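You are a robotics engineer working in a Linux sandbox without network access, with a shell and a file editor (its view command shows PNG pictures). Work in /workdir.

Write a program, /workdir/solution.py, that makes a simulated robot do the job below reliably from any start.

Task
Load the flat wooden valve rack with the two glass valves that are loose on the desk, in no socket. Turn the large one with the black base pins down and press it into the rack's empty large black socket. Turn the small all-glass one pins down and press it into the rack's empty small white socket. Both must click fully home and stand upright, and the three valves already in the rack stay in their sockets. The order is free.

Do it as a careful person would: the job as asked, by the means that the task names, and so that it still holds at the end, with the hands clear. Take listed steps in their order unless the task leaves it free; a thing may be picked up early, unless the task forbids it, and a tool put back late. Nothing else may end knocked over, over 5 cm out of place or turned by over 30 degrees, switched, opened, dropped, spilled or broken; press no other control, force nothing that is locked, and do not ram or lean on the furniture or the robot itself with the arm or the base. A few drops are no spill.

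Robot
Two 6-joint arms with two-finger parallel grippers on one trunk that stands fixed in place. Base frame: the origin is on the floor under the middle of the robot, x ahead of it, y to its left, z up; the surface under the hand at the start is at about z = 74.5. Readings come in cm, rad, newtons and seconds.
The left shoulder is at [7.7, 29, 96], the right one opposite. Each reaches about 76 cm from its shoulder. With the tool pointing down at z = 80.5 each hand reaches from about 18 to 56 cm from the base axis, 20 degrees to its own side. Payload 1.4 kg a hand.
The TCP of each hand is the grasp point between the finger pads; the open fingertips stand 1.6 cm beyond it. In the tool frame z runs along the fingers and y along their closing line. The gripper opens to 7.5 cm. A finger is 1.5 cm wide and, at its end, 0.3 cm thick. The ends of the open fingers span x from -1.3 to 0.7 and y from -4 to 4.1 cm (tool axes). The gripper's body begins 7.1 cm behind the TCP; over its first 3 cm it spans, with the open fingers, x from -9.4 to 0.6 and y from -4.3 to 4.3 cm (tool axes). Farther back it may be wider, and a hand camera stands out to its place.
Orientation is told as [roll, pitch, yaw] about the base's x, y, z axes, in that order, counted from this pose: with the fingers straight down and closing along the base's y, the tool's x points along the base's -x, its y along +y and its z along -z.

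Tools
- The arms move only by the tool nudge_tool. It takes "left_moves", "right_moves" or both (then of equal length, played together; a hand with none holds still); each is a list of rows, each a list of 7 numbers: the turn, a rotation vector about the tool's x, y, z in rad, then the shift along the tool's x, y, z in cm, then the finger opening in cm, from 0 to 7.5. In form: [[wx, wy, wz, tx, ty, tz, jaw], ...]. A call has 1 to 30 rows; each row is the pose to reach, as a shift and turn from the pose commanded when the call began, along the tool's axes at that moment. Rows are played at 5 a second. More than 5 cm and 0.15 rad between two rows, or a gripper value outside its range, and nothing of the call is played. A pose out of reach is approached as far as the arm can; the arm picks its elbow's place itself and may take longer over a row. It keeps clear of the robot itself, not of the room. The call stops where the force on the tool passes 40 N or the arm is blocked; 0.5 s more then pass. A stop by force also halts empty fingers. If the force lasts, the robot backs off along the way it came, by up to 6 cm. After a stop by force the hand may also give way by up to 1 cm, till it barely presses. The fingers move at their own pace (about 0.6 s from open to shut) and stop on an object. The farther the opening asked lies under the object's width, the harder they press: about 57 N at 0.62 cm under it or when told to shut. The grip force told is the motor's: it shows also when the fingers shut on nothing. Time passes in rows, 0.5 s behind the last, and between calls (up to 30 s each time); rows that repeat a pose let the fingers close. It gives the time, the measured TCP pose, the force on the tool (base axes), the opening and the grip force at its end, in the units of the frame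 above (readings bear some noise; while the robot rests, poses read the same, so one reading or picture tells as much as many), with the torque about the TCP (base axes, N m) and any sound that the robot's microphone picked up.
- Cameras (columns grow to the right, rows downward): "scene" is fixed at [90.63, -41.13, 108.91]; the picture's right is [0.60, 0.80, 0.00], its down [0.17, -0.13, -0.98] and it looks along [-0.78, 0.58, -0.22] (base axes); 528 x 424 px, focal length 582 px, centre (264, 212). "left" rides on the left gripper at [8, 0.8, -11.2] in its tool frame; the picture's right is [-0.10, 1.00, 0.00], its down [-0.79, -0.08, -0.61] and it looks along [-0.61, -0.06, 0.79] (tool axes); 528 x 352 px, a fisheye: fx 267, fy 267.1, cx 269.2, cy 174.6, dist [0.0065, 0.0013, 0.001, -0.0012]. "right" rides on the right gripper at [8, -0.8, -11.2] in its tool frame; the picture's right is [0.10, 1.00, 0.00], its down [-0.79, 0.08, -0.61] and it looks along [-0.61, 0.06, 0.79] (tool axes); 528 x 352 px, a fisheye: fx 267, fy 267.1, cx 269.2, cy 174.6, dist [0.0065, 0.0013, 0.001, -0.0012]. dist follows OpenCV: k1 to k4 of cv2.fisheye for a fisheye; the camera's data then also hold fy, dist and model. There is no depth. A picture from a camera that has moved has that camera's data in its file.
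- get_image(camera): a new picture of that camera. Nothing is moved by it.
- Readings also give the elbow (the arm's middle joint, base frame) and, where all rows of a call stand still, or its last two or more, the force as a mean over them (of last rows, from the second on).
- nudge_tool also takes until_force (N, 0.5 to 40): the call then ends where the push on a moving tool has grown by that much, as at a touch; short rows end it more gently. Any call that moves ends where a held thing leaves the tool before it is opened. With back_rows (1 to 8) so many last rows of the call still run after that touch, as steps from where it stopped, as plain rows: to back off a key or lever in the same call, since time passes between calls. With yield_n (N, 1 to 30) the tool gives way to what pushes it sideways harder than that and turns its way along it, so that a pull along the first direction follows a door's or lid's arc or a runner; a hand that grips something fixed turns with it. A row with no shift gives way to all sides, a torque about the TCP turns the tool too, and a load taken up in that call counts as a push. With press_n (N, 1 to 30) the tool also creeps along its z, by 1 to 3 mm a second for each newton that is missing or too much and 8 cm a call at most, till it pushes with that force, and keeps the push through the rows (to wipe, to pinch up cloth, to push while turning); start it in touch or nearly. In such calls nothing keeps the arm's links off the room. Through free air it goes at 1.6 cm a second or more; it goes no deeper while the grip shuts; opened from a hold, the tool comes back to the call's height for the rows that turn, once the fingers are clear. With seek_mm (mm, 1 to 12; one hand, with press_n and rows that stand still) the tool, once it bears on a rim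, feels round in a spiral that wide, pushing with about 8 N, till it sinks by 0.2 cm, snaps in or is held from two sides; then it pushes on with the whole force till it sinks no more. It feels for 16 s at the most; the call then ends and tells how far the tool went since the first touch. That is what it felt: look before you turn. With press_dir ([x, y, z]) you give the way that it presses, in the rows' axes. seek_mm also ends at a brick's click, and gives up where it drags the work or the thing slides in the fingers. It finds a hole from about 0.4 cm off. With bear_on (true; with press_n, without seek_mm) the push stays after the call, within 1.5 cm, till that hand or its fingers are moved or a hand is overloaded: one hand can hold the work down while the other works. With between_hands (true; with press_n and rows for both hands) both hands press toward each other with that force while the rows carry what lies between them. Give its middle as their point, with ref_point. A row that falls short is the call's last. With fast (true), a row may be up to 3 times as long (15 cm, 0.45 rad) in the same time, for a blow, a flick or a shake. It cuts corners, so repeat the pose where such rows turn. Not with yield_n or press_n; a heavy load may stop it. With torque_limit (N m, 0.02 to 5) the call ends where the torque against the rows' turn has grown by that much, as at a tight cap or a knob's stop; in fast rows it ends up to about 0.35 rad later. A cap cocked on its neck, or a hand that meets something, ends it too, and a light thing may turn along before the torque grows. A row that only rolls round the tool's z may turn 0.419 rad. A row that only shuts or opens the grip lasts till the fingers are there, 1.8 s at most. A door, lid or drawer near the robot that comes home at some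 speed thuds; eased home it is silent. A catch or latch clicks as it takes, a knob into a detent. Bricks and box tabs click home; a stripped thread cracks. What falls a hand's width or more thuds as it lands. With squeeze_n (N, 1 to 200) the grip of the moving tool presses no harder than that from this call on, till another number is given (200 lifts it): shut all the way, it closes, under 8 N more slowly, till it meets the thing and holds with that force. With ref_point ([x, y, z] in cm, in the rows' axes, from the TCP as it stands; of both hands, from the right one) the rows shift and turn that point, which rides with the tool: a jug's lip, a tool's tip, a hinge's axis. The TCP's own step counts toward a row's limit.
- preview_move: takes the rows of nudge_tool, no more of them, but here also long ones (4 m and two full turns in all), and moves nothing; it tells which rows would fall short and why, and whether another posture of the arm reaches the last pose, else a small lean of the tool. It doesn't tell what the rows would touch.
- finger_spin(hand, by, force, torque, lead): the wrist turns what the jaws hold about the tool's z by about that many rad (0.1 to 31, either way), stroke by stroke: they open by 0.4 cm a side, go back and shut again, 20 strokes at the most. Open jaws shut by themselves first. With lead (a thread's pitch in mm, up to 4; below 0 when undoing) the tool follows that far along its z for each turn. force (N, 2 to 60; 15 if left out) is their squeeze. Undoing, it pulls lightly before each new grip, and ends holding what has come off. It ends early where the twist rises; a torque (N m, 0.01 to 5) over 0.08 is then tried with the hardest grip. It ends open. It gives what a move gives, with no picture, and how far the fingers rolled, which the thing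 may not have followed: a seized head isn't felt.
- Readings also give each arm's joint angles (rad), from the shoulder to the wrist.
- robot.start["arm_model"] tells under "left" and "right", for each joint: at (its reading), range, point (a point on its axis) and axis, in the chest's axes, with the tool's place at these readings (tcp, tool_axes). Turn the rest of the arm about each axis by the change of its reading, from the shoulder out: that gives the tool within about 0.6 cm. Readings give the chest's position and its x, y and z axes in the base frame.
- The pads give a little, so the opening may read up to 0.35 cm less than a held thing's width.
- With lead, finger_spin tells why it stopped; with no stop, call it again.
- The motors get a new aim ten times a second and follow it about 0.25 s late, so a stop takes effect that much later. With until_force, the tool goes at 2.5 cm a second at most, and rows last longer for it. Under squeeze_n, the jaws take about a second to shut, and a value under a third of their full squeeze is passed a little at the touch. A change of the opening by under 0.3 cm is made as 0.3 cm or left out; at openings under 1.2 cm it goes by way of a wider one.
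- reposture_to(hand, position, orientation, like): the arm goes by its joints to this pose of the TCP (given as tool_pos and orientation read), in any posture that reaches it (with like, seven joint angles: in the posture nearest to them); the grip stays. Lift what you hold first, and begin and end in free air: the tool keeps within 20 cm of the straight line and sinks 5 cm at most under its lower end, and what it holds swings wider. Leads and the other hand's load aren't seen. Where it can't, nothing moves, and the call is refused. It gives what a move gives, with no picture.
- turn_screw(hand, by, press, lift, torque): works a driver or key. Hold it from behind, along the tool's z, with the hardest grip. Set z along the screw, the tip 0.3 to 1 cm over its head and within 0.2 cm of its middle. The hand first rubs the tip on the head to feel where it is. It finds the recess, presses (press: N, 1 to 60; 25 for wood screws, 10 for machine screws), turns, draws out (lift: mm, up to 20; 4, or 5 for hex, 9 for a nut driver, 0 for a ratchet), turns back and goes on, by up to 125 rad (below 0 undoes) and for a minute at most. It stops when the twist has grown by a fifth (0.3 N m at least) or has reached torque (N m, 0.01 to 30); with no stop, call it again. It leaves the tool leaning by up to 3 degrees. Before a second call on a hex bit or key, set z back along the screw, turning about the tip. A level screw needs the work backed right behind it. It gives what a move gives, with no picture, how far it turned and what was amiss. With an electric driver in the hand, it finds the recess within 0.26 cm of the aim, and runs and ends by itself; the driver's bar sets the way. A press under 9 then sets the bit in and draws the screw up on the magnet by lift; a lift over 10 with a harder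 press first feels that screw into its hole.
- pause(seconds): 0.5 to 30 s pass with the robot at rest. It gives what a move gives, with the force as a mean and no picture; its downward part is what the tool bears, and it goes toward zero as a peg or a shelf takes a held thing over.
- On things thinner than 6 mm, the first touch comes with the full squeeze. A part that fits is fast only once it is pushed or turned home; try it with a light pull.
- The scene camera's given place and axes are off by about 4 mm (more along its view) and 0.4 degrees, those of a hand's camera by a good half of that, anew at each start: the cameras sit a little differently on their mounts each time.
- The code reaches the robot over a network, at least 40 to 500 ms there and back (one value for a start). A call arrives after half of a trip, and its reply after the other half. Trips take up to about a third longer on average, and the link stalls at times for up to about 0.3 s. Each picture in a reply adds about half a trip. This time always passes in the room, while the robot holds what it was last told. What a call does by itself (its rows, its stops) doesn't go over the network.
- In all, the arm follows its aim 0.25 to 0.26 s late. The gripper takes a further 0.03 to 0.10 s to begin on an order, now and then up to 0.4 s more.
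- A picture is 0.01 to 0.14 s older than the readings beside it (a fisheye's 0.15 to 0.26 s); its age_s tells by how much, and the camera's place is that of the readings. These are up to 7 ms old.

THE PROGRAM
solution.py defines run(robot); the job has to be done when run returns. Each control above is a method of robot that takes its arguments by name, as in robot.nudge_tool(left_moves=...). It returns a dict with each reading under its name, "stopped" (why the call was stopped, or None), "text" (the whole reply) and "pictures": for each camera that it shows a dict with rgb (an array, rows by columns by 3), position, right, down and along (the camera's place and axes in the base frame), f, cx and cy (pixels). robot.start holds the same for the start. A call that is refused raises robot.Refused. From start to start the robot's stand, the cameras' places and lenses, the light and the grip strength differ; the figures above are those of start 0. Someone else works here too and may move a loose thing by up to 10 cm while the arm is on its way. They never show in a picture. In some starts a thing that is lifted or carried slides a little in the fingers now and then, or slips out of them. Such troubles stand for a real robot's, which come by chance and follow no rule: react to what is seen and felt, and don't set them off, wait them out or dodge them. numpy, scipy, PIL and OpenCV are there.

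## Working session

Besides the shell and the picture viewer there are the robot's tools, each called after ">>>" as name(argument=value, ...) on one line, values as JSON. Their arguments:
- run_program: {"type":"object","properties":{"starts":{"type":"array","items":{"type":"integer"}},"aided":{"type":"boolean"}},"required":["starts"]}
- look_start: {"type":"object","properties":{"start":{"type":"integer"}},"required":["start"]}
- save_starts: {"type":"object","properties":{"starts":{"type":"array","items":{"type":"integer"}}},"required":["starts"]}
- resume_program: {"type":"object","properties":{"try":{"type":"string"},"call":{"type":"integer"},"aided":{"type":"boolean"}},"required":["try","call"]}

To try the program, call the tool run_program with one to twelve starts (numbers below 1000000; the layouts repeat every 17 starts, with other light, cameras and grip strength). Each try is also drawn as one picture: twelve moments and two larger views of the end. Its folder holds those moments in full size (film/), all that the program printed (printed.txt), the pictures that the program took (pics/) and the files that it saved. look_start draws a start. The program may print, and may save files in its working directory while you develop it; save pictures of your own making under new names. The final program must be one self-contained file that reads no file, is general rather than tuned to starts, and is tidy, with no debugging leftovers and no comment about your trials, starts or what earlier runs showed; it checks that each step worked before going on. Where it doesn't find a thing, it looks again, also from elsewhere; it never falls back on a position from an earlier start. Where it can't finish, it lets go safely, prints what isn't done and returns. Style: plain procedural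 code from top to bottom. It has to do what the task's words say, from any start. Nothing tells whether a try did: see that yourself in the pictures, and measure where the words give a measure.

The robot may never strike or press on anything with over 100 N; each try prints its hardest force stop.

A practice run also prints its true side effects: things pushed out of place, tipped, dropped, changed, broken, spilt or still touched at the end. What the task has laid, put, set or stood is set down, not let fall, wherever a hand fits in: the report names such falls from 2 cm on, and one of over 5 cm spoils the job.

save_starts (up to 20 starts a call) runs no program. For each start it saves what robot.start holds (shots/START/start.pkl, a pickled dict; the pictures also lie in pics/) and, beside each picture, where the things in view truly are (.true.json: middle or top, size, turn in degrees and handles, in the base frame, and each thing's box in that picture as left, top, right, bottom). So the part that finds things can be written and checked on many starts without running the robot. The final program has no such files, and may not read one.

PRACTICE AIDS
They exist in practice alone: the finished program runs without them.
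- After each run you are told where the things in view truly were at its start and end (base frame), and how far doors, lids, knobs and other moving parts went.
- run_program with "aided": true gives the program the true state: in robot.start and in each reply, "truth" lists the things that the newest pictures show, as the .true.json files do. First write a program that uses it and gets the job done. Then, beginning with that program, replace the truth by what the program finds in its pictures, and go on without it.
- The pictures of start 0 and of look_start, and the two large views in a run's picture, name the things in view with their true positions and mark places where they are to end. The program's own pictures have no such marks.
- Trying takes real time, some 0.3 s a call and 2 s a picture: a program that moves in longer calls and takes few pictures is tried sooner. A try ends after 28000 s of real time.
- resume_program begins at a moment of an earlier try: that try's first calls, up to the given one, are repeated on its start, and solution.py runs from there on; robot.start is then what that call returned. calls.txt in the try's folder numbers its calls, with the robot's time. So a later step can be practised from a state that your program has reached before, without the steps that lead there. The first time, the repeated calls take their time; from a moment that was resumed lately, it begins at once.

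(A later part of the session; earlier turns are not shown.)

```bash
cd /workdir; cat src/d_*.py src/e_*.py src/f_*.py
```

```text
# ---------------------------------------------------------------- moving

def rack_axes():
    """Level directions along the rack (from the small socket to the large one) and across it, away from the robot."""
    along = unit(np.r_[(state["sockets"][LARGE["name"]] - state["sockets"][SMALL["name"]])[:2], 0])
    return along, np.cross(along, UP) * np.sign(along[1])


def ground(points, margin):
    """The height of whatever stands under each point or within a margin of it."""
    if not state["sockets"]:
        return np.full(points.shape[:-1], state["desk"] + 10)
    heights = np.zeros(points.shape[:-1])
    u, v = ((points - state["sockets"][LARGE["name"]][:3]) @ axis for axis in rack_axes())
    for u0, u1, v0, v1, top in BLOCKS:
        heights = np.maximum(heights, top * ((u > u0 - margin) & (u < u1 + margin) & (v > v0 - margin) & (v < v1 + margin)))
    for valve in state["loose"].values():
        for spot in np.linspace(*valve, 5):
            near = np.linalg.norm((points - spot)[..., :2], axis=-1) < 1.6 + margin
            heights = np.maximum(heights, (valve[:, 2].max() + 1 - state["desk"]) * near)
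    return state["desk"] + heights


def headroom(points, margin):
    return (points[..., 2] - ground(points, margin)).min(-1)


def carried_points(hand):
    """The hand and the valve in it, in the tool frame."""
    points = hand_points(state["reading"][hand + "_opening"])
    if state["holder"] != hand:
        return points
    rings = state["held"][:, None] + circle(1.5, np.arange(0, 360, 60)) @ axes_along(axis_of(state["held"])).T
    return np.vstack([points, *rings])


def as_read(hand, R, p):
    """The joint readings at which the tool truly has the given pose."""
    q = inverse(hand, R, p)[0]
    return q - joint_errors(hand, weight_torques(hand, q))


def rows_for(hand, aims):
    """The argument of nudge_tool or preview_move that aims the motors at each of the joint vectors in turn."""
    R, p = forward(hand, state["aim"][hand])[:2]
    return {hand + "_moves": [[float(v) for v in (*turn_of(R.T @ Rk), *(R.T @ (pk - p)), state["jaw"][hand])]
                              for Rk, pk in (forward(hand, q)[:2] for q in aims)]}


def clear_of_robot(hand, R, p):
    """Whether a hand can come in along its fingers to a pose, and a little farther, without meeting the robot."""
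    before, beyond = (as_read(hand, R, p + ahead * R[:, 2]) for ahead in (-8, 1))
    aims = [*np.linspace(state["aim"][hand], before, 9)[1:], beyond]
    return "fall short" not in state["robot"].preview_move(**rows_for(hand, aims))["text"]


def play(hand, aims, **options):
    """Plays one call's worth of aims. False if the move was stopped."""
    reading = state["reading"] = state["robot"].nudge_tool(**rows_for(hand, aims), **options)
    state["aim"][hand] = aims[-1]
    if reading["stopped"] or "out of reach" in reading["text"]:
        state["aim"][hand] = read_joints(hand) + (0 if reading["stopped"] else state["lead"][hand])
    state["clicked"] |= "snap" in str(reading.get("heard"))
    trace(hand, options, aims) #DBG
    if state["holder"] and reading[state["holder"] + "_opening"] < 1.2:
        state["holder"] = None
        raise Lost("it slipped out of the fingers")
    return not reading["stopped"]


def set_jaw(hand, opening, **options):
    state["jaw"][hand] = opening
    play(hand, [state["aim"][hand]] * 3, **options)
    return state["reading"][hand + "_opening"]


def spring(hand, q, force):
    """How far beyond q the motors must aim for the tool to press straight down with this force."""
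    _, p, points, axes = forward(hand, q + joint_errors(hand, weight_torques(hand, q)))
    return np.cross(axes, p - points) @ UP * -force / 100 / STIFFNESS


def drive(hand, goals, force=0.0):
    """Takes the joints through the goals, aiming ahead by their friction and pressing down with a force."""
    aims, at = [], state["aim"][hand]
    for goal in goals:
        state["lead"][hand] = np.clip(state["lead"][hand] + 15 * (goal - state["goal"][hand]), -STICK, STICK)
        aim = goal + state["lead"][hand] + spring(hand, goal, force)
        (R0, p0), (R1, p1) = forward(hand, at)[:2], forward(hand, aim)[:2]
        count = int(max(np.linalg.norm(p1 - p0) / 4.5, np.linalg.norm(turn_of(R0.T @ R1)) / 0.135)) + 1
        aims += [at + (aim - at) * (k + 1) / count for k in range(count)]
        state["goal"][hand], at = goal, aim
    batches = [aims[first:first + 29] for first in range(0, len(aims), 29)]
    return all(play(hand, batch + batch[-1:]) for batch in batches)


def follow(hand, path, step):
    """Follows a function from [0, 1] to joint readings through free air, in rows of about `step` cm."""
    shares = np.linspace(0, 1, 21)
    poses = [forward(hand, path(s))[:2] for s in shares]
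    effort = [max(np.linalg.norm(b[1] - a[1]) / step, np.linalg.norm(turn_of(a[0].T @ b[0])) / min(0.12, 0.06 * step))
              for a, b in zip(poses, poses[1:])]
    spent = np.r_[0, np.cumsum(np.array(effort) + 1e-9)]
    eased = np.interp(np.linspace(0, 1, int(1.3 * spent[-1]) + 3)[1:], [0, 0.2, 0.7, 1], [0, 0.15, 0.85, 1])
    state["goal"][hand] = read_joints(hand)
    if not drive(hand, [path(s) for s in np.interp(eased * spent[-1], spent, shares)]):
        raise Setback(f"the {hand} arm was stopped on its way")
    if np.abs(state["aim"][hand] - read_joints(hand)).max() > 0.1:
        log('FAR',np.degrees(state["aim"][hand] - read_joints(hand))) #DBG
        state["aim"][hand] = read_joints(hand)


def move(hand, R, p, step=2.0, within=None):
    """Moves the tool in a straight line; with `within` (cm), corrects until it is that near."""
    for _ in range(5 if within else 1):
        R0, p0 = true_pose(hand)
        w = turn_of(R0.T @ R)
        follow(hand, lambda s: as_read(hand, R0 @ turn(s * w), p0 + s * (p - p0)), step)
        R1, p1 = true_pose(hand)
        if within and max(np.linalg.norm(p1 - p), 7 * np.linalg.norm(turn_of(R1.T @ R))) < within:
            break


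def travel(hand, R, p, step=3.5):
    """Moves the tool by its joints, lifted on the way over all that stands on the desk."""
    q0, q1 = inverse(hand, *true_pose(hand))[0], inverse(hand, R, p)[0]
    shares, points = np.linspace(0, 1, 21), carried_points(hand)
    poses = [forward(hand, q0 + s * (q1 - q0))[:2] for s in shares]
    lifts = maximum_filter1d([max(0, 2 - headroom(points @ Rk.T + pk, 2.0)) for Rk, pk in poses], 3)
    lifts[[0, -1]] = 0

    def path(s):
        Rk, pk = forward(hand, q0 + s * (q1 - q0))[:2]
        return as_read(hand, Rk, pk + UP * np.interp(s, shares, lifts))

    follow(hand, path, step)


def back_off(hand, distance):
    R, p = true_pose(hand)
    move(hand, R, p - distance * R[:, 2], step=1.5)


def park(hand):
    travel(hand, leaning(0, 10), np.array([30.0, 36.0 * SIDE[hand], 100.0]))


def withdraw():
    """Takes both hands away from whatever they were at, the empty ones first."""
    for hand in sorted(HANDS, key=lambda hand: hand == state["holder"]):
        R, p = true_pose(hand)
        if SIDE[hand] * p[1] < 34:
            if hand == state["holder"]:
                move(hand, R, p + 3 * UP, step=1.0)
            else:
                if state["jaw"][hand] == 0:
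                    set_jaw(hand, state["reading"][hand + "_opening"] + 2.5)
                if reach_margin(hand, R, p, 6) > 0:
                    back_off(hand, 6)
                state["jaw"][hand] = 7.5
            park(hand)


def survey(hand, shift):
    """Takes pictures of the desk and the rack from many sides."""
    views, side = [], SIDE[hand]
    for yaw, lean, tip, x, y, z in SURVEY:
        travel(hand, leaning(side * yaw, lean) @ turn([np.radians(side * tip), 0, 0]), np.array([x, side * y, z]) + shift)
        views.append(look(hand))
    park(hand)
    return views


# ---------------------------------------------------------------- finding the sockets

def seen_from_above(views, points):
    """The pictures laid onto level points and averaged."""
    total, weights = 0, 1e-9
    for view in views:
        pixels, offset = project(view, points), view["c"] - points
        weight = sample(view["free"], pixels) * unit(offset)[..., 2] ** 4 / (offset ** 2).sum(-1)
        total, weights = total + sample(view["rgb"], pixels) * weight[..., None], weights + weight
    return (total / weights[..., None]).astype(np.float32)


def socket_outline(kind, camera, tops):
    """Points on the rim and round the near side of the foot of sockets, with their normals as a camera sees them."""
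    outward = circle(1, heading_of(camera - tops[0]) + np.r_[np.arange(0, 360, 20), np.arange(-80, 81, 20)])
    points = tops[:, None] + kind["socket_radius"] * outward - kind["socket_height"] * np.outer(np.arange(27) >= 18, UP)
    return points, unit(np.cross(np.cross(UP, outward), camera - points))


def socket_score(kind, views, poses, blur):
    """How well a socket's outline and its ring of brass contacts show at each of the poses (x, y, z, heading)."""
    pitch = kind["pins"][1] - kind["pins"][0]
    angles = poses[:, 3:] + kind["pins"]
    spots = np.stack([circle(kind["ring"] * scale, angles + shift)
                      for scale, shift in ((1, 0), (1, pitch / 2), (1, -pitch / 2), (0.66, 0), (1.34, 0))])
    total, weights = np.zeros(len(poses)), 1e-9
    for view in views:
        offset = view["c"] - poses[0, :3]
        if sample(view["free"], project(view, poses[0, :3] + circle(kind["ring"], kind["pins"]))).all():
            channel = view["rgb"][..., :2].mean(2) if kind["dark"] else -view["rgb"][..., 2]
            values = sample(cv2.GaussianBlur(channel, (0, 0), 0.6 + blur / 2), project(view, poses[:, None, :3] + spots))
            contrast = values[0] - values[1:].mean(0)
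            edges = edge_score(view, *socket_outline(kind, view["c"], poses[:, :3]), blur)[0].mean(1)
            weight = max(unit(offset)[2], 0) / (offset @ offset)
            total += weight * ((np.sign(contrast) * np.sqrt(np.abs(contrast))).mean(1) + 4 * edges)
            weights += weight
    return total / weights


def fit_socket(kind, views, start, spread):
    """The socket's top (x, y, z), its heading and its score, near a first guess."""
    def score(poses, blur):
        return socket_score(kind, views, poses, blur) - 0.05 * (((poses - start) / spread) ** 2).sum(1)

    pose = best_of(lambda poses: score(poses, 1.5), start, spread, rounds=5, count=1000)[0]
    pose, best = best_of(lambda poses: score(poses, 0), pose, np.minimum(spread, [0.1, 0.1, 0.1, 12]), rounds=10)
    headings = pose + np.outer(np.r_[0, kind["pins"]], [0, 0, 0, 1])
    return headings[socket_score(kind, views, headings, 0).argmax()], best


def find_socket(kind, views):
    """The best empty socket of this kind at the rack's height, or None."""
    cell, height = 0.1, state["desk"] + kind["socket_top"]
    x, y = np.meshgrid(np.arange(35, 63, cell), np.arange(-30, 40, cell), indexing="ij")
    blue = np.log(seen_from_above(views, np.stack([x, y, height + 0 * x], -1)) + 20)
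    flat = blue.mean(2) if kind["dark"] else -blue[..., 2]
    r = np.hypot(*(np.indices((45, 45)) - 22)) * cell
    pattern = (r > kind["socket_radius"]) + (0.5 if kind["dark"] else 0.3) * (np.abs(r - kind["ring"]) < 0.15)
    match = cv2.matchTemplate(np.pad(flat, 22, "edge"), (pattern - pattern.mean()).astype(np.float32), cv2.TM_CCORR)
    fits = []
    for _ in range(6):
        i, j = np.unravel_index(match.argmax(), match.shape)
        match[max(i - 15, 0):i + 15, max(j - 15, 0):j + 15] = match.min()
        fits.append(fit_socket(kind, views, [x[i, j], y[i, j], height, 0], [0.15, 0.15, 0.1, 12]))
    pose, score = max(fits, key=lambda fit: fit[1])
    log("socket", pose, np.array([f[1] for f in fits])) #DBG
    return pose if score > 3.5 else None



# ---------------------------------------------------------------- finding the valves

def outline(kind, camera, middles, axes):
    """Points on the outlines of valves (middles, axes toward the pins) as a camera sees them, with their normals."""
    tops, axes = (middles - axes * kind["length"] / 2)[:, None], axes[:, None]
    side = unit(np.cross(axes, tops - camera))
    along = np.linspace(kind["rounding"][0], kind["body"] - kind["rounding"][1], 16)[:, None]
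    radius = np.where(along > kind["collar"][0], kind["foot"], kind["radius"])
    points = [tops + along * axes + sign * radius * side for sign in (-1, 1)]
    normals = [sign * side + 0 * along for sign in (-1, 1)]
    arc = np.radians(np.linspace(20, 160, 9))[:, None]
    for end, sign in ((0, -1), (-1, 1)):
        middle, rounding = tops + along[end] * axes, kind["rounding"][end]
        normal = np.cos(arc) * side + sign * np.sin(arc) * unit(np.cross(middle - camera, side))
        across = unit(normal - (normal * axes).sum(-1, keepdims=True) * axes)
        points.append(middle + (radius[end] - rounding) * across + rounding * normal)
        normals.append(normal)
    outward = np.cos(arc) * side + np.sin(arc) * np.cross(axes, side)
    points.append(tops + kind["collar"][0] * axes + kind["collar"][1] * outward)
    normals.append(unit(np.cross(np.cross(axes, outward), camera - points[-1])))
    return np.concatenate(points, 1), np.concatenate(normals, 1)


def outline_scores(kind, views, middles, axes, blur):
    """For each picture, valve and point of its outline: how well an edge shows there, and whether it is in sight."""
    return np.stack([np.multiply(edge_score(view, *outline(kind, view["c"], middles, axes), blur), view.get("sight", 1))
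                     for view in views], 1)


def evidence(kind, views, middles, axes, blur=0):
    """How surely each of many valves is there: both sides, the head, and the foot or collar must show in all pictures."""
    scores, seen = outline_scores(kind, views, middles, axes, blur)
    found, seen = (np.add.reduceat(values, [0, 16, 32, 41, 50], -1) for values in (np.clip(scores, 0, 0.8), seen))
    shares = (found + 0.3) / (seen + 1.5)
    shares[..., 3] = shares[..., 3:].max(-1)
    logs = (seen * np.log(shares))[..., :4].sum((0, 2))
    return np.exp((logs - 4) / (seen[..., :4].sum((0, 2)) + 1))


def fit_valve(kind, views, valve, spread):
    """The valve's ends and the evidence for it, near a first guess. The spread is that of its middle and of its axis."""
    middle, axis, spread = valve.mean(0), axis_of(valve), np.array(spread)

    def score(changes, blur):
        total, seen = outline_scores(kind, views, middle + changes[:, :3], unit(axis + changes[:, 3:]), blur).sum((1, 3))
        return total / (seen + 20) - 0.006 * ((changes / spread) ** 2).sum(1)

    rough = best_of(lambda changes: score(changes, 1.5), np.zeros(6), spread, rounds=6, count=500)[0]
    change = best_of(lambda changes: score(changes, 0), rough, 0.3 * spread, rounds=10)[0]
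    middle, axis = middle + change[:3], unit(axis + change[3:])
    return middle + np.outer([-0.5, 0.5], axis) * kind["length"], evidence(kind, views, middle[None], axis[None])[0]


def desk_spread(valve, shift):
    """The spread of a valve that stands or lies on the desk."""
    swing = 0.005 if axis_of(valve)[2] > 0.7 else 0.3 * shift
    return [shift, shift, 0.1, swing, swing, 0.01]


def against_wood(views, points, steep):
    """How odd, how grey and how dark each point looks beside the wood around it, over all pictures.
    The higher `steep` is, the more the pictures from straight above count."""
    total, seen = 0, 0.5 ** steep
    for view in views:
        if "against_wood" not in view:
            image = cv2.GaussianBlur(view["rgb"], (0, 0), 0.8)
            change = np.log(image + 25) - np.log(cv2.medianBlur(image.astype(np.uint8), 61) + np.float32(25))
            odd = np.linalg.norm(change - 0.6 * change.mean(2, keepdims=True), axis=2) / 0.12 - 0.3
            view["against_wood"] = np.dstack([cv2.GaussianBlur(np.clip(odd, 0, 1), (0, 0), 1.5),
                                              np.clip(change[..., 2] - change[..., 0], -0.1, 0.4), -change.mean(2)])
        pixels = project(view, points)
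        weight = (sample(view["free"], pixels) * unit(view["c"] - points)[..., 2] ** steep)[..., None]
        total, seen = total + weight * sample(view["against_wood"], pixels), seen + weight
    return np.moveaxis(total / seen, -1, 0).astype(np.float32)


def standing_guesses(kind, views, cells, open_desk):
    """Middles, axes and scores of valves that may stand on their heads."""
    columns = np.stack([cells + height * UP for height in np.linspace(1, kind["body"], 5)])
    odd = against_wood(views, columns, 0)[0].mean(0)
    peaks = (odd - cv2.GaussianBlur(odd, (0, 0), 12) > 0.12) & open_desk
    middles = cells[cv2.dilate(peaks.astype(np.uint8), np.ones((5, 5))) > 0] + kind["length"] / 2 * UP
    axes = np.tile(UP, (len(middles), 1))
    return middles, axes, evidence(kind, views, middles, axes, 1.5) if len(middles) else np.zeros(0)


def lying_guesses(kind, views, cells, open_desk):
    """The same for lying valves, which show as a grey bar with one dark end and bare wood all round."""
    _, grey, dark = against_wood(views, cells + kind["foot"] * UP, 6)
    axes, scores = circle(1, np.arange(0, 360, 10.0)), []
    offsets = np.stack([*np.indices((57, 57)) - 28, np.zeros((57, 57))], -1) * (cells[1, 0, 0] - cells[0, 0, 0])
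    for axis in axes:
        along, across = offsets @ axis + kind["length"] / 2, np.abs(offsets @ np.cross(axis, UP)) - kind["foot"]
        outside = np.maximum(np.abs(along - kind["length"] / 2) - kind["length"] / 2, across)
        core, around = (along > 0) & (along < kind["body"]) & (across < -0.2), (outside > 0.3) & (outside < 1.5)
        end = core & (along > kind["dark_end"][0]) & (along < kind["dark_end"][1])
        scores.append(cv2.filter2D(grey, -1, core / core.sum() - 2 * around / around.sum())
                      + np.minimum(0.4 * cv2.filter2D(dark, -1, end / end.sum() - core / core.sum()), 0.2))
    scores = np.array(scores)[:, open_desk]
    good = scores.max(0) > 0.25
    return cells[open_desk][good] + kind["foot"] * UP, axes[scores.argmax(0)[good]], scores.max(0)[good]


def find_valve(kind, views):
    """The ends of the loose valve of this kind, on its head or on its side, or None."""
    x, y = np.meshgrid(np.arange(20, 62, 0.25), np.arange(-38, 42, 0.25), indexing="ij")
    cells = np.stack([x, y, state["desk"] + 0 * x], -1)
    for guess in (standing_guesses, lying_guesses):
        middles, axes, scores = guess(kind, views, cells, ground(cells, 1.0) <= state["desk"])
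        for _ in range(min(4, len(scores))):
            k = scores.argmax()
            valve = middles[k] + np.outer([-0.5, 0.5], axes[k]) * kind["length"]
            valve, sure = fit_valve(kind, views, valve, desk_spread(valve, 0.4))
            log('find',kind['name'],guess is lying_guesses,len(scores),valve.mean(0),axis_of(valve),scores[k],sure) #DBG
            if scores[k] + sure > 0.8:
                return valve
            scores[np.linalg.norm(middles - middles[k], axis=1) < 1.5] = -1
    return None
```

```bash
cd /workdir; cat src/g_*.py src/h_*.py
```

```text
# ---------------------------------------------------------------- planning

def reach_margin(hand, R, p, back):
    """How far the joints stay from their ends at a pose and at `back` cm behind it."""
    return np.minimum(inverse(hand, R, p)[1], inverse(hand, R, p - back * R[..., 2])[1])


def press_heading(hand, kind):
    """The heading for pressing: along the arm, as far as the valves beside the socket allow."""
    outward = state["sockets"][kind["name"]][:3] - forward(hand, read_joints(hand))[2][0]
    square = heading_of(rack_axes()[1])
    return np.clip(heading_of(outward), square - 38, square + 38)


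def press_margin(hand, kind, lean):
    """How well a hand that holds the valve by its head at this lean reaches the socket."""
    places = state["sockets"][kind["name"]][:3] + np.outer(kind["length"] - kind["head_grip"] + np.array([-1, 4]), UP)
    return inverse(hand, leaning(press_heading(hand, kind), lean), places)[1].min()


def press_lean(hand, kind):
    """The least lean at which a hand reaches the socket with ease, or None."""
    return next((lean for lean in range(22, 44, 3) if press_margin(hand, kind, lean) > 0.6), None)


def grasp(kind, valve, end, roll, lean):
    """The tool's pose for taking a valve by one end ("head" or "foot")."""
    axis = axis_of(valve)
    R = axes_along(axis if end == "foot" else -axis) @ leaning(roll, lean)
    return R, valve[0] + (kind[end + "_grip"] - 0.4 * (abs(lean) > 60 and end == "foot")) * axis


def desk_grasp(kind, valve, *choice):
    """The same, drawn back so that the fingertips stay off the desk."""
    R, p = grasp(kind, valve, *choice)
    lowest = (np.vstack(hand_parts(2 * kind["foot"] + 2)[:2]) @ R.T + p)[:, 2].min()
    return R, p - R[:, 2] * np.clip(state["desk"] + 0.35 - lowest, 0, 1.2)


def plan_pick(kind, valve, opening):
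    """The hand, end, roll and lean that take a loose valve with the most room and bring it home most easily."""
    points, options = hand_points(opening), []
    leans = {hand: press_lean(hand, kind) or 90 for hand in HANDS}
    for end, roll, lean in product(("foot", "head"), range(0, 360, 15), (20, 35, 62, 75, 90, -62, -75, -90)):
        R, p = desk_grasp(kind, valve, end, roll, lean)
        if R[2, 2] > -0.7 or abs(R[2, 1]) > 0.1:
            continue
        room = sum(headroom(points @ R.T + p, margin) > 0.1 for margin in (0.3, 1.5, 3.0))
        for hand in HANDS:
            margin, last_lean = reach_margin(hand, R, p, 8), leans[OTHER[hand] if end == "foot" else hand]
            if room and margin > 0.08:
                merit = min(margin, 0.4) + 0.1 * room - 0.003 * abs(lean) - 0.03 * last_lean - 0.3 * (end == "head")
                options.append((merit - 0.03 * np.abs(inverse(hand, R, p)[0][5]), hand, end, roll, lean))
    for _, hand, *choice in sorted(options, reverse=True)[:30]:
        if (hand, *choice) not in state["failed_picks"] and clear_of_robot(hand, *desk_grasp(kind, valve, *choice)):
            log('pick',_,hand,*choice) #DBG
            return (hand, *choice)
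    raise Setback("no hand can get at it")


def held_end(kind):
    return "head" if -state["held"][0] @ axis_of(state["held"]) < kind["body"] / 2 else "foot"


def plan_handover(kind, giver, end):
    """A low pose for the giver, and the taker's grasp of the given end in the giver's tool frame."""
    taker, width = OTHER[giver], 2 * kind["radius"]
    own = cKDTree(np.vstack([hand_points(width + extra, 0.4) for extra in (0, 2)]))
    other = np.vstack([hand_points(width + extra, 0.4) for extra in (0, 2.5)])
    lean = (press_lean(taker, kind) or 30) if end == "head" else 20
    grasps = [grasp(kind, state["held"], end, roll, lean) for roll in range(0, 360, 10)]
    gaps = np.array([own.query(other @ R.T + p, distance_upper_bound=0.8)[0].min(initial=0.8) for R, p in grasps])
    log('gaps',''.join(str(int(10*g)) for g in gaps),lean) #DBG
    random, count, points, options = np.random.default_rng(state["setbacks"]), 60000, hand_points(5.0), []
    Rs = Rotation.from_quat(random.normal(size=(count, 4))).as_matrix()
    ps = random.uniform([28, -12, state["desk"] + 10], [42, 16, state["desk"] + 28], (count, 3))
    margins = reach_margin(giver, Rs, ps, 7)
    Rs, ps, margins = Rs[margins > 0.12], ps[margins > 0.12], margins[margins > 0.12]
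    for gap, (R, p) in zip(gaps, grasps):
        if gap < gaps.max() - 0.15:
            continue
        Rt, pt = Rs @ R, ps + Rs @ p
        both = np.minimum(margins, reach_margin(taker, Rt, pt, 9))
        downward = -Rt[:, 2] @ unit([0, 0, 8] - CAMERA.mean(0))
        merits = np.minimum(both, 0.25) + gap + 0.5 * np.minimum(downward, 0.6) - 0.01 * ps[:, 2]
        for k in np.argsort(-merits)[:40]:
            placed = np.vstack([points @ Rs[k].T + ps[k], points @ Rt[k].T + pt[k]])
            if both[k] > 0.12 and headroom(placed, 4.0) > 3:
                options.append((merits[k], Rs[k], ps[k], R, p))
                break
    if not options:
        raise Setback("the hands cannot meet")
    return max(options, key=lambda option: option[0])[1:]


def plan_viewpoint(hand, target, heading, keep_off):
    """The pose with the nearest view of a target from about this heading, clear of the desk and of some points."""
    options = []
    for yaw, lean, y, z in product(range(-60, 61, 10), (35, 42, 50, 58), range(-9, 10, 3), (6, 8, 10, 13, 16, 20)):
        R = leaning(heading + yaw, lean)
        sight = R @ ([2, y, z] - CAMERA.mean(0))
        slope = np.degrees(np.arcsin(-unit(sight)[2]))
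        cost = np.linalg.norm(sight) + 0.25 * abs(heading_of(sight) - heading) + 0.3 * abs(slope - 29) + 0.1 * abs(y)
        options.append((cost, R, target - R @ [2, y, z]))
    points, others = hand_points(7.5), cKDTree(keep_off)
    for _, R, p in sorted(options, key=lambda option: option[0]):
        placed = points @ R.T + p
        if reach_margin(hand, R, p, 5) > 0.1 and headroom(placed, 1.5) > 2 and others.query(placed)[0].min() > 2.5:
            return R, p
    raise Setback("the free hand cannot get a view of the socket")


def upright(heading, tip):
    """The tool's pose that holds the valve pins down with their tip at a point."""
    R = leaning(heading, 0) @ align(axis_of(state["held"]), UP)
    return R, tip - R @ state["held"][1]


# ---------------------------------------------------------------- pressing a valve in

def held_valve():
    R, p = true_pose(state["holder"])
    return state["held"] @ R.T + p


def hold(hand, valve):
    """Notes where a valve is in a hand; the pads keep it midway between them."""
    R, p = true_pose(hand)
    state["holder"], state["held"] = hand, (valve - p) @ R * [1, 0, 1]


def look_at(kind, hand):
    """A hand's picture. If the other hand holds the valve, it tells what the nearer finger hides of its outline."""
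    view = look(hand)
    if state["holder"] == OTHER[hand]:
        (R, p), valve = true_pose(OTHER[hand]), held_valve()
        fingers = [part @ R.T + p for part in hand_parts(2 * kind["radius"])[:2]]
        nearer = min(fingers, key=lambda part: np.linalg.norm(part.mean(0) - view["c"]))
        hull = cv2.convexHull(project(view, nearer).astype(np.float32))
        pixels = project(view, outline(kind, view["c"], valve.mean(0)[None], axis_of(valve)[None])[0][0])
        view["sight"] = np.array([cv2.pointPolygonTest(hull, tuple(pixel), True) < -2 for pixel in pixels])
    return view


def descend(hand, heading, tip):
    """Brings the pins down to a point. Each joint makes its last turn the same way every time, so that friction
    and play repeat, and what is left of them is trimmed out of the next try."""
    steps = [(0.8, 0), (1.4, 0.5), (1.4, 1), (1.4, 1), (1.3, 0.5), (1.0, 0.2), (0.7, 0), (0.45, 0), (0.25, 0), (0.1, 0), (0, 0)]
    goals = [as_read(hand, *upright(heading, tip + height * UP)) + share * WIND_UP for height, share in steps]
    drive(hand, [goal + state["trim"] for goal in goals])
    state["trim"] = np.clip(state["trim"] + goals[-1] - read_joints(hand), -0.015, 0.015)
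    log('    descend',held_valve()[1]-tip,'trim',np.degrees(state['trim'])) #DBG
    return held_valve()[1]


def line_up(kind, hand, heading, empty):
    """Holds the valve over its socket and measures both, with its own hand's camera and the other's from the side.
    The empty side picture, without the valve, is taken off so that the glass stands out."""
    views = []
    for attempt in range(4):
        socket = state["sockets"][kind["name"]]
        descend(hand, heading, socket[:3] + 3 * UP)
        own, side = look(hand), look_at(kind, OTHER[hand])
        socket, score = fit_socket(kind, [own], socket, [0.4, 0.4, 0.15, 3])
        seen, side_score = fit_socket(kind, [dict(side)], socket, [0.6, 0.6, 0.6, 3])
        log('  anchors',socket-state["sockets"][kind["name"]],score,seen-socket,side_score) #DBG
        if min(score, side_score) < 4:
            raise Lost("its socket is no longer where it was seen")
        ray = unit(seen[:3] - side["c"])
        side.update(backdrop=backdrop(side, empty), c=side["c"] + np.cross(ray, np.cross(socket[:3] - seen[:3], ray)))
        R, p = true_pose(hand)
        views = views[-2:] + [dict(view, R=R.T @ view["R"], c=(view["c"] - p) @ R) for view in (own, side)]
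        before = state["held"] - np.outer([0.5, -0.5], [0, 1, 0]) * (state["held"][0, 1] - state["held"][1, 1])
        held, sure = fit_valve(kind, views, before, [0.35, 0.12, 0.35, 0.05, 0.004, 0.05])
        log('  lined',held-before,np.degrees(R@axis_of(held))[:2],sure,'mid',held.mean(0)@R.T+p-socket[:3],truth_of(kind)) #DBG
        state["held"], state["sockets"][kind["name"]] = held, socket
        if attempt and np.abs(held - before).max() < 0.2:
            break


def press(kind, hand, heading, spot):
    """Sets the pins down on a spot and, as long as they sink, presses ever harder and rocks the valve a little
    until it clicks. False if the pins only stand on the socket's top."""
    def goal(height, rock=np.eye(3)):
        tip = np.r_[spot[:2], height]
        R, p = upright(heading, tip)
        return as_read(hand, rock @ R, tip + rock @ (p - tip)) + state["trim"]

    drive(hand, [goal(spot[2] + height) for height in (0.25, 0.1, -0.05, -0.2, -0.35, -0.6, -0.9)])
    first = max(held_valve()[1, 2], spot[2] - 0.35)
    log('    touch',held_valve()[1]-spot) #DBG
    rocks = [turn(vector) for vector in circle(np.radians(1.0), np.arange(0, 360, 60))] + [np.eye(3)]
    for force in (5, 9, 12, 15, 18, 21, 24, 26):
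        drive(hand, [goal(held_valve()[1, 2], rock) for rock in rocks], force)
        sunk = first - held_valve()[1, 2]
        log('    press',force,held_valve()[1]-spot,sunk,truth_of(state['kind'])) #DBG
        if state["clicked"] or sunk < kind["sinking"].get(force, -1):
            break
    for share in (0.5, 0.2, 0):
        drive(hand, [goal(held_valve()[1, 2] + 0.1)], share * force)
    return force > max(kind["sinking"])


def press_in(kind, hand, heading, empty):
    """Tries spot after spot, each time where the hole is likeliest to be after the misses so far."""
    x, y = np.meshgrid(*[np.arange(-0.6, 0.61, 0.02)] * 2)
    offsets, untried = np.stack([x, y, 0 * x], -1).reshape(-1, 3), np.ones(x.shape)
    state["trim"] = np.zeros(6)
    for _ in range(5):
        line_up(kind, hand, heading, empty)
        spots, untried = state["sockets"][kind["name"]][:3] + offsets, untried ** 0.6
        for _ in range(5):
            spot = spots[cv2.GaussianBlur(untried / (1 + (x * x + y * y) / 0.22 ** 2) ** 2, (0, 0), 3).argmax()]
            for _ in range(3):
                landed = descend(hand, heading, spot + 0.4 * UP)
                if np.linalg.norm((landed - spot)[:2]) < 0.07:
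                    break
            log('   spot',spot-state["sockets"][kind["name"]][:3],landed-state["sockets"][kind["name"]][:3]) #DBG
            entered = press(kind, hand, heading, spot)
            if state["clicked"]:
                return
            if entered:
                break
            untried *= 1 - 0.9 * np.exp(-(np.linalg.norm((spots - landed)[:, :2], axis=1).reshape(x.shape) / 0.11) ** 4)
    raise Setback("it did not click into its socket")


def let_go(kind):
    hand, state["holder"] = state["holder"], None
    set_jaw(hand, 2 * kind["foot"] + 1.5)
    back_off(hand, 5)


def seated_axis(kind, views):
    """The upward axis of a valve in its socket, from the sideways leans in two pictures; None if it isn't seen there.
    The valve and its socket are fitted as one body."""
    height = kind["body"] + kind["socket_height"]
    whole = dict(kind, collar=(kind["body"], kind["socket_radius"]), foot=kind["socket_radius"], body=height,
                 length=height, rounding=(kind["rounding"][0], 0.05))
    ends = state["sockets"][kind["name"]][:3] + np.outer([kind["body"], -kind["socket_height"]], UP)
    fits = [fit_valve(whole, [view], ends, [0.3, 0.3, 0.3, 0.08, 0.08, 0.01]) for view in views]
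    axis = unit(np.cross(*[np.cross(*(fit[0] - view["c"])) for fit, view in zip(fits, views)]))
    log('  stands',np.degrees(axis*np.sign(axis[2]))[:2],*[f[1] for f in fits],*[(f[0]-ends).mean(0) for f in fits],truth_of(kind)) #DBG
    return axis * np.sign(axis[2]) if min(sure for _, sure in fits) > 0.35 else None


def straighten(kind, hand):
    """Lets go of the valve in its socket; as long as it leans, takes it again and turns it upright."""
    socket = state["sockets"][kind["name"]][:3]
    for _ in range(3):
        R, p = true_pose(hand)
        let_go(kind)
        axis = seated_axis(kind, [look(either) for either in HANDS])
        if axis is None or np.degrees(np.arccos(axis[2])) < 2:
            return
        move(hand, R, p, step=1.0, within=0.08)
        set_jaw(hand, 0)
        state["holder"], righting = hand, align(axis, UP)
        move(hand, righting @ R, socket + righting @ (p - socket), step=0.3, within=0.1)
    let_go(kind)
```

```bash
cd /workdir; cat src/i_*.py src/x_dbg.py y_drop.py y_f.py
```

```text
# ---------------------------------------------------------------- the steps

def search(kind):
    """Surveys the desk with the free hands, from other places each time, until a valve and its socket are found."""
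    for _ in range(3):
        shift = SURVEY_SHIFTS[state["surveys"] % len(SURVEY_SHIFTS)]
        views = [view for hand in HANDS if hand != state["holder"] for view in survey(hand, shift)]
        shared = calibrate(state["views"] + views, (40, 10, 6))
        log('shared',shared) #DBG
        state["views"], state["surveys"] = state["views"] or views, state["surveys"] + 1
        sockets = {other["name"]: find_socket(other, views) for other in KINDS if other not in state["home"]}
        if any(socket is None for socket in sockets.values()):
            continue
        for other in state["home"]:
            sockets[other["name"]] = state["sockets"][other["name"]] + sockets[kind["name"]] - state["sockets"][kind["name"]]
        state["sockets"], state["loose"] = sockets, {}
        for other in KINDS:
            if other not in state["home"] and not (other is kind and state["holder"]):
                valve = find_valve(other, views)
                state["loose"].update({} if valve is None else {other["name"]: valve})
        if state["holder"] or kind["name"] in state["loose"]:
            return True
    return False


def reach_for(kind, hand, valve, spread, pose_for, opening):
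    """Measures a valve from both sides of a grasp and once more from close by, and brings the fingers round it."""
    set_jaw(hand, 7.5)
    R, p = pose_for(valve)
    views = []
    for aside in (-5, 5, 0):
        place = p + R @ [0, aside, -8]
        if not aside or inverse(hand, R, place)[1] > 0.03:
            travel(hand, R, place)
            views.append(look_at(kind, hand))
    for back in (3.5, 0):
        old = valve #DBG
        valve, sure = fit_valve(kind, views, valve, spread)
        log('  near',(valve-old)@R,len(views),sure,valve.mean(0)) #DBG
        if sure < 0.33:
            raise Lost("it is not where it was expected")
        R, p = pose_for(valve)
        state["jaw"][hand] = 7.5 if back else opening
        move(hand, R, p - back * R[:, 2], step=1.2, within=0.3 if back else 0.15)
        if back:
            views, spread = [look_at(kind, hand)], np.minimum(spread, [0.12] * 3 + [0.015] * 3)
        if np.linalg.norm(true_pose(hand)[1] + back * R[:, 2] - p) > 0.8:
            raise Setback("the fingers cannot get round it")
    return valve


def grips(kind, hand, end):
    """Whether the fingers are shut on the valve's full width, less what the pads give."""
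    return abs(state["reading"][hand + "_opening"] - 2 * kind["radius" if end == "head" else "foot"] + 0.1) < 0.2


def pick_up(kind):
    """Takes a loose valve by one end and lifts it."""
    valve, opening = state["loose"][kind["name"]], 2 * kind["foot"] + 3
    hand, *choice = plan_pick(kind, state["loose"].pop(kind["name"]), opening)
    state["failed_picks"].append((hand, *choice))
    valve = reach_for(kind, hand, valve, desk_spread(valve, 0.6), lambda seen: desk_grasp(kind, seen, *choice), opening)
    set_jaw(hand, 0, squeeze_n=30)
    if not grips(kind, hand, choice[0]):
        raise Lost("the fingers did not close on it")
    state["failed_picks"].clear()
    hold(hand, valve)
    R, p = true_pose(hand)
    move(hand, R, p + 4 * UP, step=1.5)


def hand_over(kind):
    """Passes the valve to the other hand, which takes it by its free end."""
    giver = state["holder"]
    taker, end = OTHER[giver], "head" if held_end(kind) == "foot" else "foot"
    Rg, pg, R, _ = plan_handover(kind, giver, end)
    log('handover',pg,Rg@axis_of(state['held']),reach_margin(giver,Rg,pg,6)) #DBG
    travel(giver, Rg, pg)
    R, offered = true_pose(giver)[0] @ R, held_valve()

    def pose_for(valve):
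        return align(axis_of(offered), axis_of(valve)) @ R, valve[0] + kind[end + "_grip"] * axis_of(valve)

    valve = reach_for(kind, taker, offered, [0.6] * 3 + [0.05] * 3, pose_for, 2 * kind["foot"] + 2.5)
    set_jaw(taker, 0, squeeze_n=50)
    if not grips(kind, taker, end):
        raise Setback("the other hand did not get hold of it")
    hold(taker, valve)
    set_jaw(giver, 2 * kind["foot"] + 2)
    back_off(giver, 7)
    state["jaw"][giver] = 7.5
    park(giver)


def insert(kind):
    """Carries the valve to its socket and presses it home, while the other hand looks on."""
    hand, socket = state["holder"], state["sockets"][kind["name"]]
    heading, square = press_heading(hand, kind), heading_of(rack_axes()[1])
    R, p = upright(heading, socket[:3])
    side = np.clip(heading + 70 * SIDE[hand], square - 45, square + 45)
    before = 4 * UP - circle(9, np.array(heading))
    way = np.vstack([carried_points(hand) @ R.T + p + offset for offset in (0, 4 * UP, before)])
    viewpoint = plan_viewpoint(OTHER[hand], socket[:3] + 2 * UP, side, way)
    travel(hand, R, p + before)
    travel(OTHER[hand], *viewpoint)
    empty = look(OTHER[hand])
    if fit_socket(kind, [empty], socket, [0.6, 0.6, 0.6, 3])[1] < 4:
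        raise Lost("its socket is no longer where it was seen")
    move(hand, R, p + 4 * UP)
    press_in(kind, hand, heading, empty)
    state["home"].append(kind)
    straighten(kind, hand)


def set_down(kind):
    """Stands or lays the held valve on a free spot of the desk, whichever keeps the hand more upright."""
    hand, axis = state["holder"], axis_of(state["held"])
    lying = abs(axis[2]) < 0.6
    R = DOWN @ align(axis, unit(axis * ([1, 1, 0] if lying else UP)))
    spots = np.array([(x, SIDE[hand] * y, state["desk"]) for x in (35, 30) for y in (8, 16, 24, 0)])
    middle = spots[ground(spots, 6).argmin()] + UP * (kind["foot"] if lying else kind["length"] / 2)
    p = middle - R @ state["held"].mean(0)
    travel(hand, R, p + 3 * UP)
    move(hand, R, p, step=0.5, within=0.15)
    state["loose"][kind["name"]] = held_valve()
    let_go(kind)


def ready_to_insert(kind):
    """Whether the valve is held well by its head, at a lean at which this hand can press it in."""
    axis, lean = axis_of(state["held"]), press_lean(state["holder"], kind)
    return bool(lean) and held_end(kind) == "head" and abs(np.degrees(np.arctan2(axis[0], axis[2])) - lean) < 18


def load(kind):
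    """Brings one valve home, going on from wherever a setback has left it."""
    lost, state["clicked"] = kind["name"] not in state["loose"], False
    for _ in range(6):
        if kind in state["home"]:
            return
        try:
            withdraw()
            if lost and not search(kind):
                print(f"The {kind['name']} or its socket cannot be found.")
                return
            if not state["holder"]:
                pick_up(kind)
            if not press_lean(state["holder"] if held_end(kind) == "head" else OTHER[state["holder"]], kind):
                set_down(kind)
                withdraw()
                pick_up(kind)
            for _ in range(2):
                if not ready_to_insert(kind):
                    hand_over(kind)
            insert(kind)
        except (Setback, state["robot"].Refused) as setback:
            print(f"Setback with the {kind['name']}: {setback}.")
            log('SETBACK',setback) #DBG
            state["setbacks"] += 1
            lost = isinstance(setback, Lost) or not state["holder"]


def clear_hands(kind):
    """Lets go of the valve, in its socket or else on the desk, and takes the hands away."""
    for _ in range(3):
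        try:
            if state["holder"] and kind in state["home"]:
                let_go(kind)
            withdraw()
            if not state["holder"]:
                return
            set_down(kind)
        except (Setback, state["robot"].Refused) as setback:
            print(f"Setback in letting go of the {kind['name']}: {setback}.")


def last_views():
    """A picture of the rack from each hand, which then stays there, well above it."""
    middle, views = np.mean(list(state["sockets"].values()), 0), []
    for hand in HANDS:
        travel(hand, leaning(-30 * SIDE[hand], 25), np.array([middle[0] - 11, middle[1] + 13 * SIDE[hand], 93]))
        views.append(look(hand))
    return views


def report():
    """Takes a last look at the rack and tells what is done and what is not."""
    views = []
    try:
        views = last_views() if state["home"] and not state["holder"] else []
    except (Setback, state["robot"].Refused) as setback:
        print(f"No last look at the rack: {setback}.")
    for kind in KINDS:
        DBG['watch']='power valve' if kind is LARGE else 'driver valve' #DBG
        axis = seated_axis(kind, views) if views and kind in state["home"] else None
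        if kind not in state["home"]:
            print(f"Not done: the {kind['name']} is not in its socket.")
        elif axis is None:
            print(f"The {kind['name']} clicked home, but is not seen in the last look.")
        else:
            print(f"The {kind['name']} clicked home and stands {np.degrees(np.arccos(axis[2])):.0f} degrees off upright.")


def run(robot):
    state.update(robot=robot, reading=robot.start, model=robot.start["arm_model"], desk=DESK_HEIGHT,
                 chest=np.array(robot.start["chest position"]), sockets={}, loose={}, holder=None, clicked=False,
                 views=[], surveys=0, setbacks=0, home=[], failed_picks=[])
    state.update(errors={hand: np.zeros(18) for hand in HANDS}, lead={hand: np.zeros(6) for hand in HANDS},
                 aim={hand: read_joints(hand) for hand in HANDS}, jaw={hand: 7.5 for hand in HANDS}, goal={})
    begin(robot) #DBG
    for kind in KINDS:
        DBG['watch']='power valve' if kind is LARGE else 'driver valve';state['kind']=kind #DBG
        if not state["holder"]:
            load(kind)
            clear_hands(kind)
    report()


import pickle,os,time
np.set_printoptions(precision=2,suppress=True,linewidth=170)
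DBG={'n':0,'calls':0}
def log(*a): print(*[('%.2f'%x if isinstance(x,(float,np.floating)) else str(x).replace('\n','')) for x in a],file=open('log.txt','a'))
def trace(hand,options,moves):
    pickle.dump((hand,options,moves,{k:v for k,v in state['reading'].items() if k!='pictures'}),open('moves.pkl','ab'))
    r=state['reading'];R,p=true_pose(hand);DBG['calls']+=1
    extra=[l for l in r['text'].split('\n') if not l.startswith(('clock','left_','right_','chest','left joints','right joints'))]
    tv=[(t['centre'],t['tilt']) for t in r.get('truth') or [] if t['name']==DBG.get('watch')]
    log('#%d %s t=%.0f'%(DBG['calls'],hand[0],r['clock']),p,'F',r[hand+'_wrist_force'],'j',r[hand+'_opening'],options or '',*tv,*extra)
def look(hand,tag='v'):
    r=state['robot'].get_image(camera=hand);DBG['n']+=1;DBG['calls']+=1
    d=dict(r['pictures'][hand]);d['read']={k:v for k,v in state['reading'].items() if k not in('pictures','arm_model')};d['truth']=r.get('truth');d['cam']=hand
    d['state']={k:state[k] for k in state if k not in('robot','reading','model','views','last views')}
    import inspect;tag=[f.function for f in inspect.stack()[1:4] if f.function[0]!='<' and f.function!='look_at'][0]
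    pickle.dump(d,open('s%03d_%s_%s.pkl'%(DBG['n'],hand,tag),'wb'))
    log('#%d look'%DBG['calls'],DBG['n'],hand,tag)
    return make_view(hand,d)
def begin(robot):
    pickle.dump(robot.start,open('start.pkl','wb'))

def truth_of(kind):
    T={t['name']:t for t in state['reading'].get('truth') or []}
    t=T.get('power valve' if kind['dark'] else 'driver valve');s=T.get('right octal rack socket' if kind['dark'] else 'right noval rack socket')
    return 'T%s %s'%(np.array(t['centre'])-s['centre']-[0,0,kind['socket_height']/2],t['tilt']) if t and s else ''

MODES=['move','drop','drop2','slide']
def mode(kind):
    x=int(abs(state['robot'].start['left_tool_pos'][0])*1000)+int(abs(state['robot'].start['right_tool_pos'][1])*100)
    rng=np.random.default_rng(x+7*kind['dark']);DBG.setdefault('rng',rng)
    return None if DBG.get('done'+kind['name']) else FORCE[(x+kind['dark'])%len(FORCE)]
def done(kind,*a): DBG['done'+kind['name']]=1;log('HOOK',*a)
_pick,_ho,_ins=pick_up,hand_over,insert
def pick_up(kind):
    if mode(kind)=='move':
        old=state['loose'][kind['name']].copy();_pick(kind);h=state['holder']
        while True:
            d=circle(DBG['rng'].uniform(3,10),np.array(DBG['rng'].uniform(0,360)))
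            if ground(old[:1]+d,4)[0]<=state['desk']: break
        R,p=true_pose(h);move(h,R,p+d);move(h,R,p+d-4*UP,step=.5,within=.15);let_go(kind);withdraw()
        done(kind,'moved',d);state['loose'][kind['name']]=old
    _pick(kind)
def slip(kind,R1,p1,lo,hi):
    h=state['holder'];q0,q1=inverse(h,*true_pose(h))[0],inverse(h,R1,p1)[0];s=DBG['rng'].uniform(lo,hi)
    travel(h,*forward(h,q0+s*(q1-q0))[:2]);done(kind,'drop',s,held_valve())
    set_jaw(h,5);set_jaw(h,0)
def corrupt(kind):
    a=axis_of(state['held']);r=DBG['rng'];T=turn([0,r.uniform(-.17,.17),0]);d=a*r.uniform(-.8,.8)
    state['held']=state['held']@T.T+d;log('HOOK slide',np.degrees(turn_of(T)),d)
def hand_over(kind):
    m=mode(kind)
    if m=='drop': slip(kind,*plan_handover(kind,state['holder'],'head')[:2],.2,1)
    if m=='slide': corrupt(kind)
    _ho(kind)
def insert(kind):
    m=mode(kind);h=state['holder']
    if m=='drop2':
        hd=press_heading(h,kind);R,p=upright(hd,state['sockets'][kind['name']][:3]);slip(kind,R,p+4*UP-circle(12,np.array(hd)),.2,1)
    if m=='slide': corrupt(kind);done(kind)
    _ins(kind)
FORCE=['move','slide']
```

```bash
cd /workdir; grep -n -E "FAR|SETBACK|HOOK" runs/034_start4/log.txt; grep -n "^#19[0-9]\|^#2[01][0-9]" runs/034_start4/log.txt | head -2; cat runs/034_start4/printed.txt | tail -20
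```

```text
63:HOOK moved [-7.77  3.03  0.  ]
73:SETBACK it is not where it was expected
215:HOOK slide [ 0.   -1.68  0.  ] [ 0.11 -0.    0.29]
231:FAR [ 0.72 -0.09  0.97 -2.7   0.75  6.33]
234:FAR [ 0.91 -1.73  2.39 -8.08  0.45  6.24]
241:HOOK slide [ 0.  -7.9  0. ] [0.18 0.   0.37]
242:HOOK
248:FAR [ 1.35 -4.94  9.03 -4.86  1.87 -0.59]
243:#190 l t=430 [45.12 10.38 85.69] F [-4.8, 2.5, -0.1] j 1.94  ([45.8, 8.8, 83.8], 10)
244:#191 l t=432 [45.56 10.17 85.88] F [4.0, -1.1, 1.1] j 1.94  ([46.3, 8.7, 84.0], 10)
Setback with the large valve: it is not where it was expected.
The large valve clicked home and stands 2 degrees off upright.
The small valve clicked home and stands 1 degrees off upright.
```

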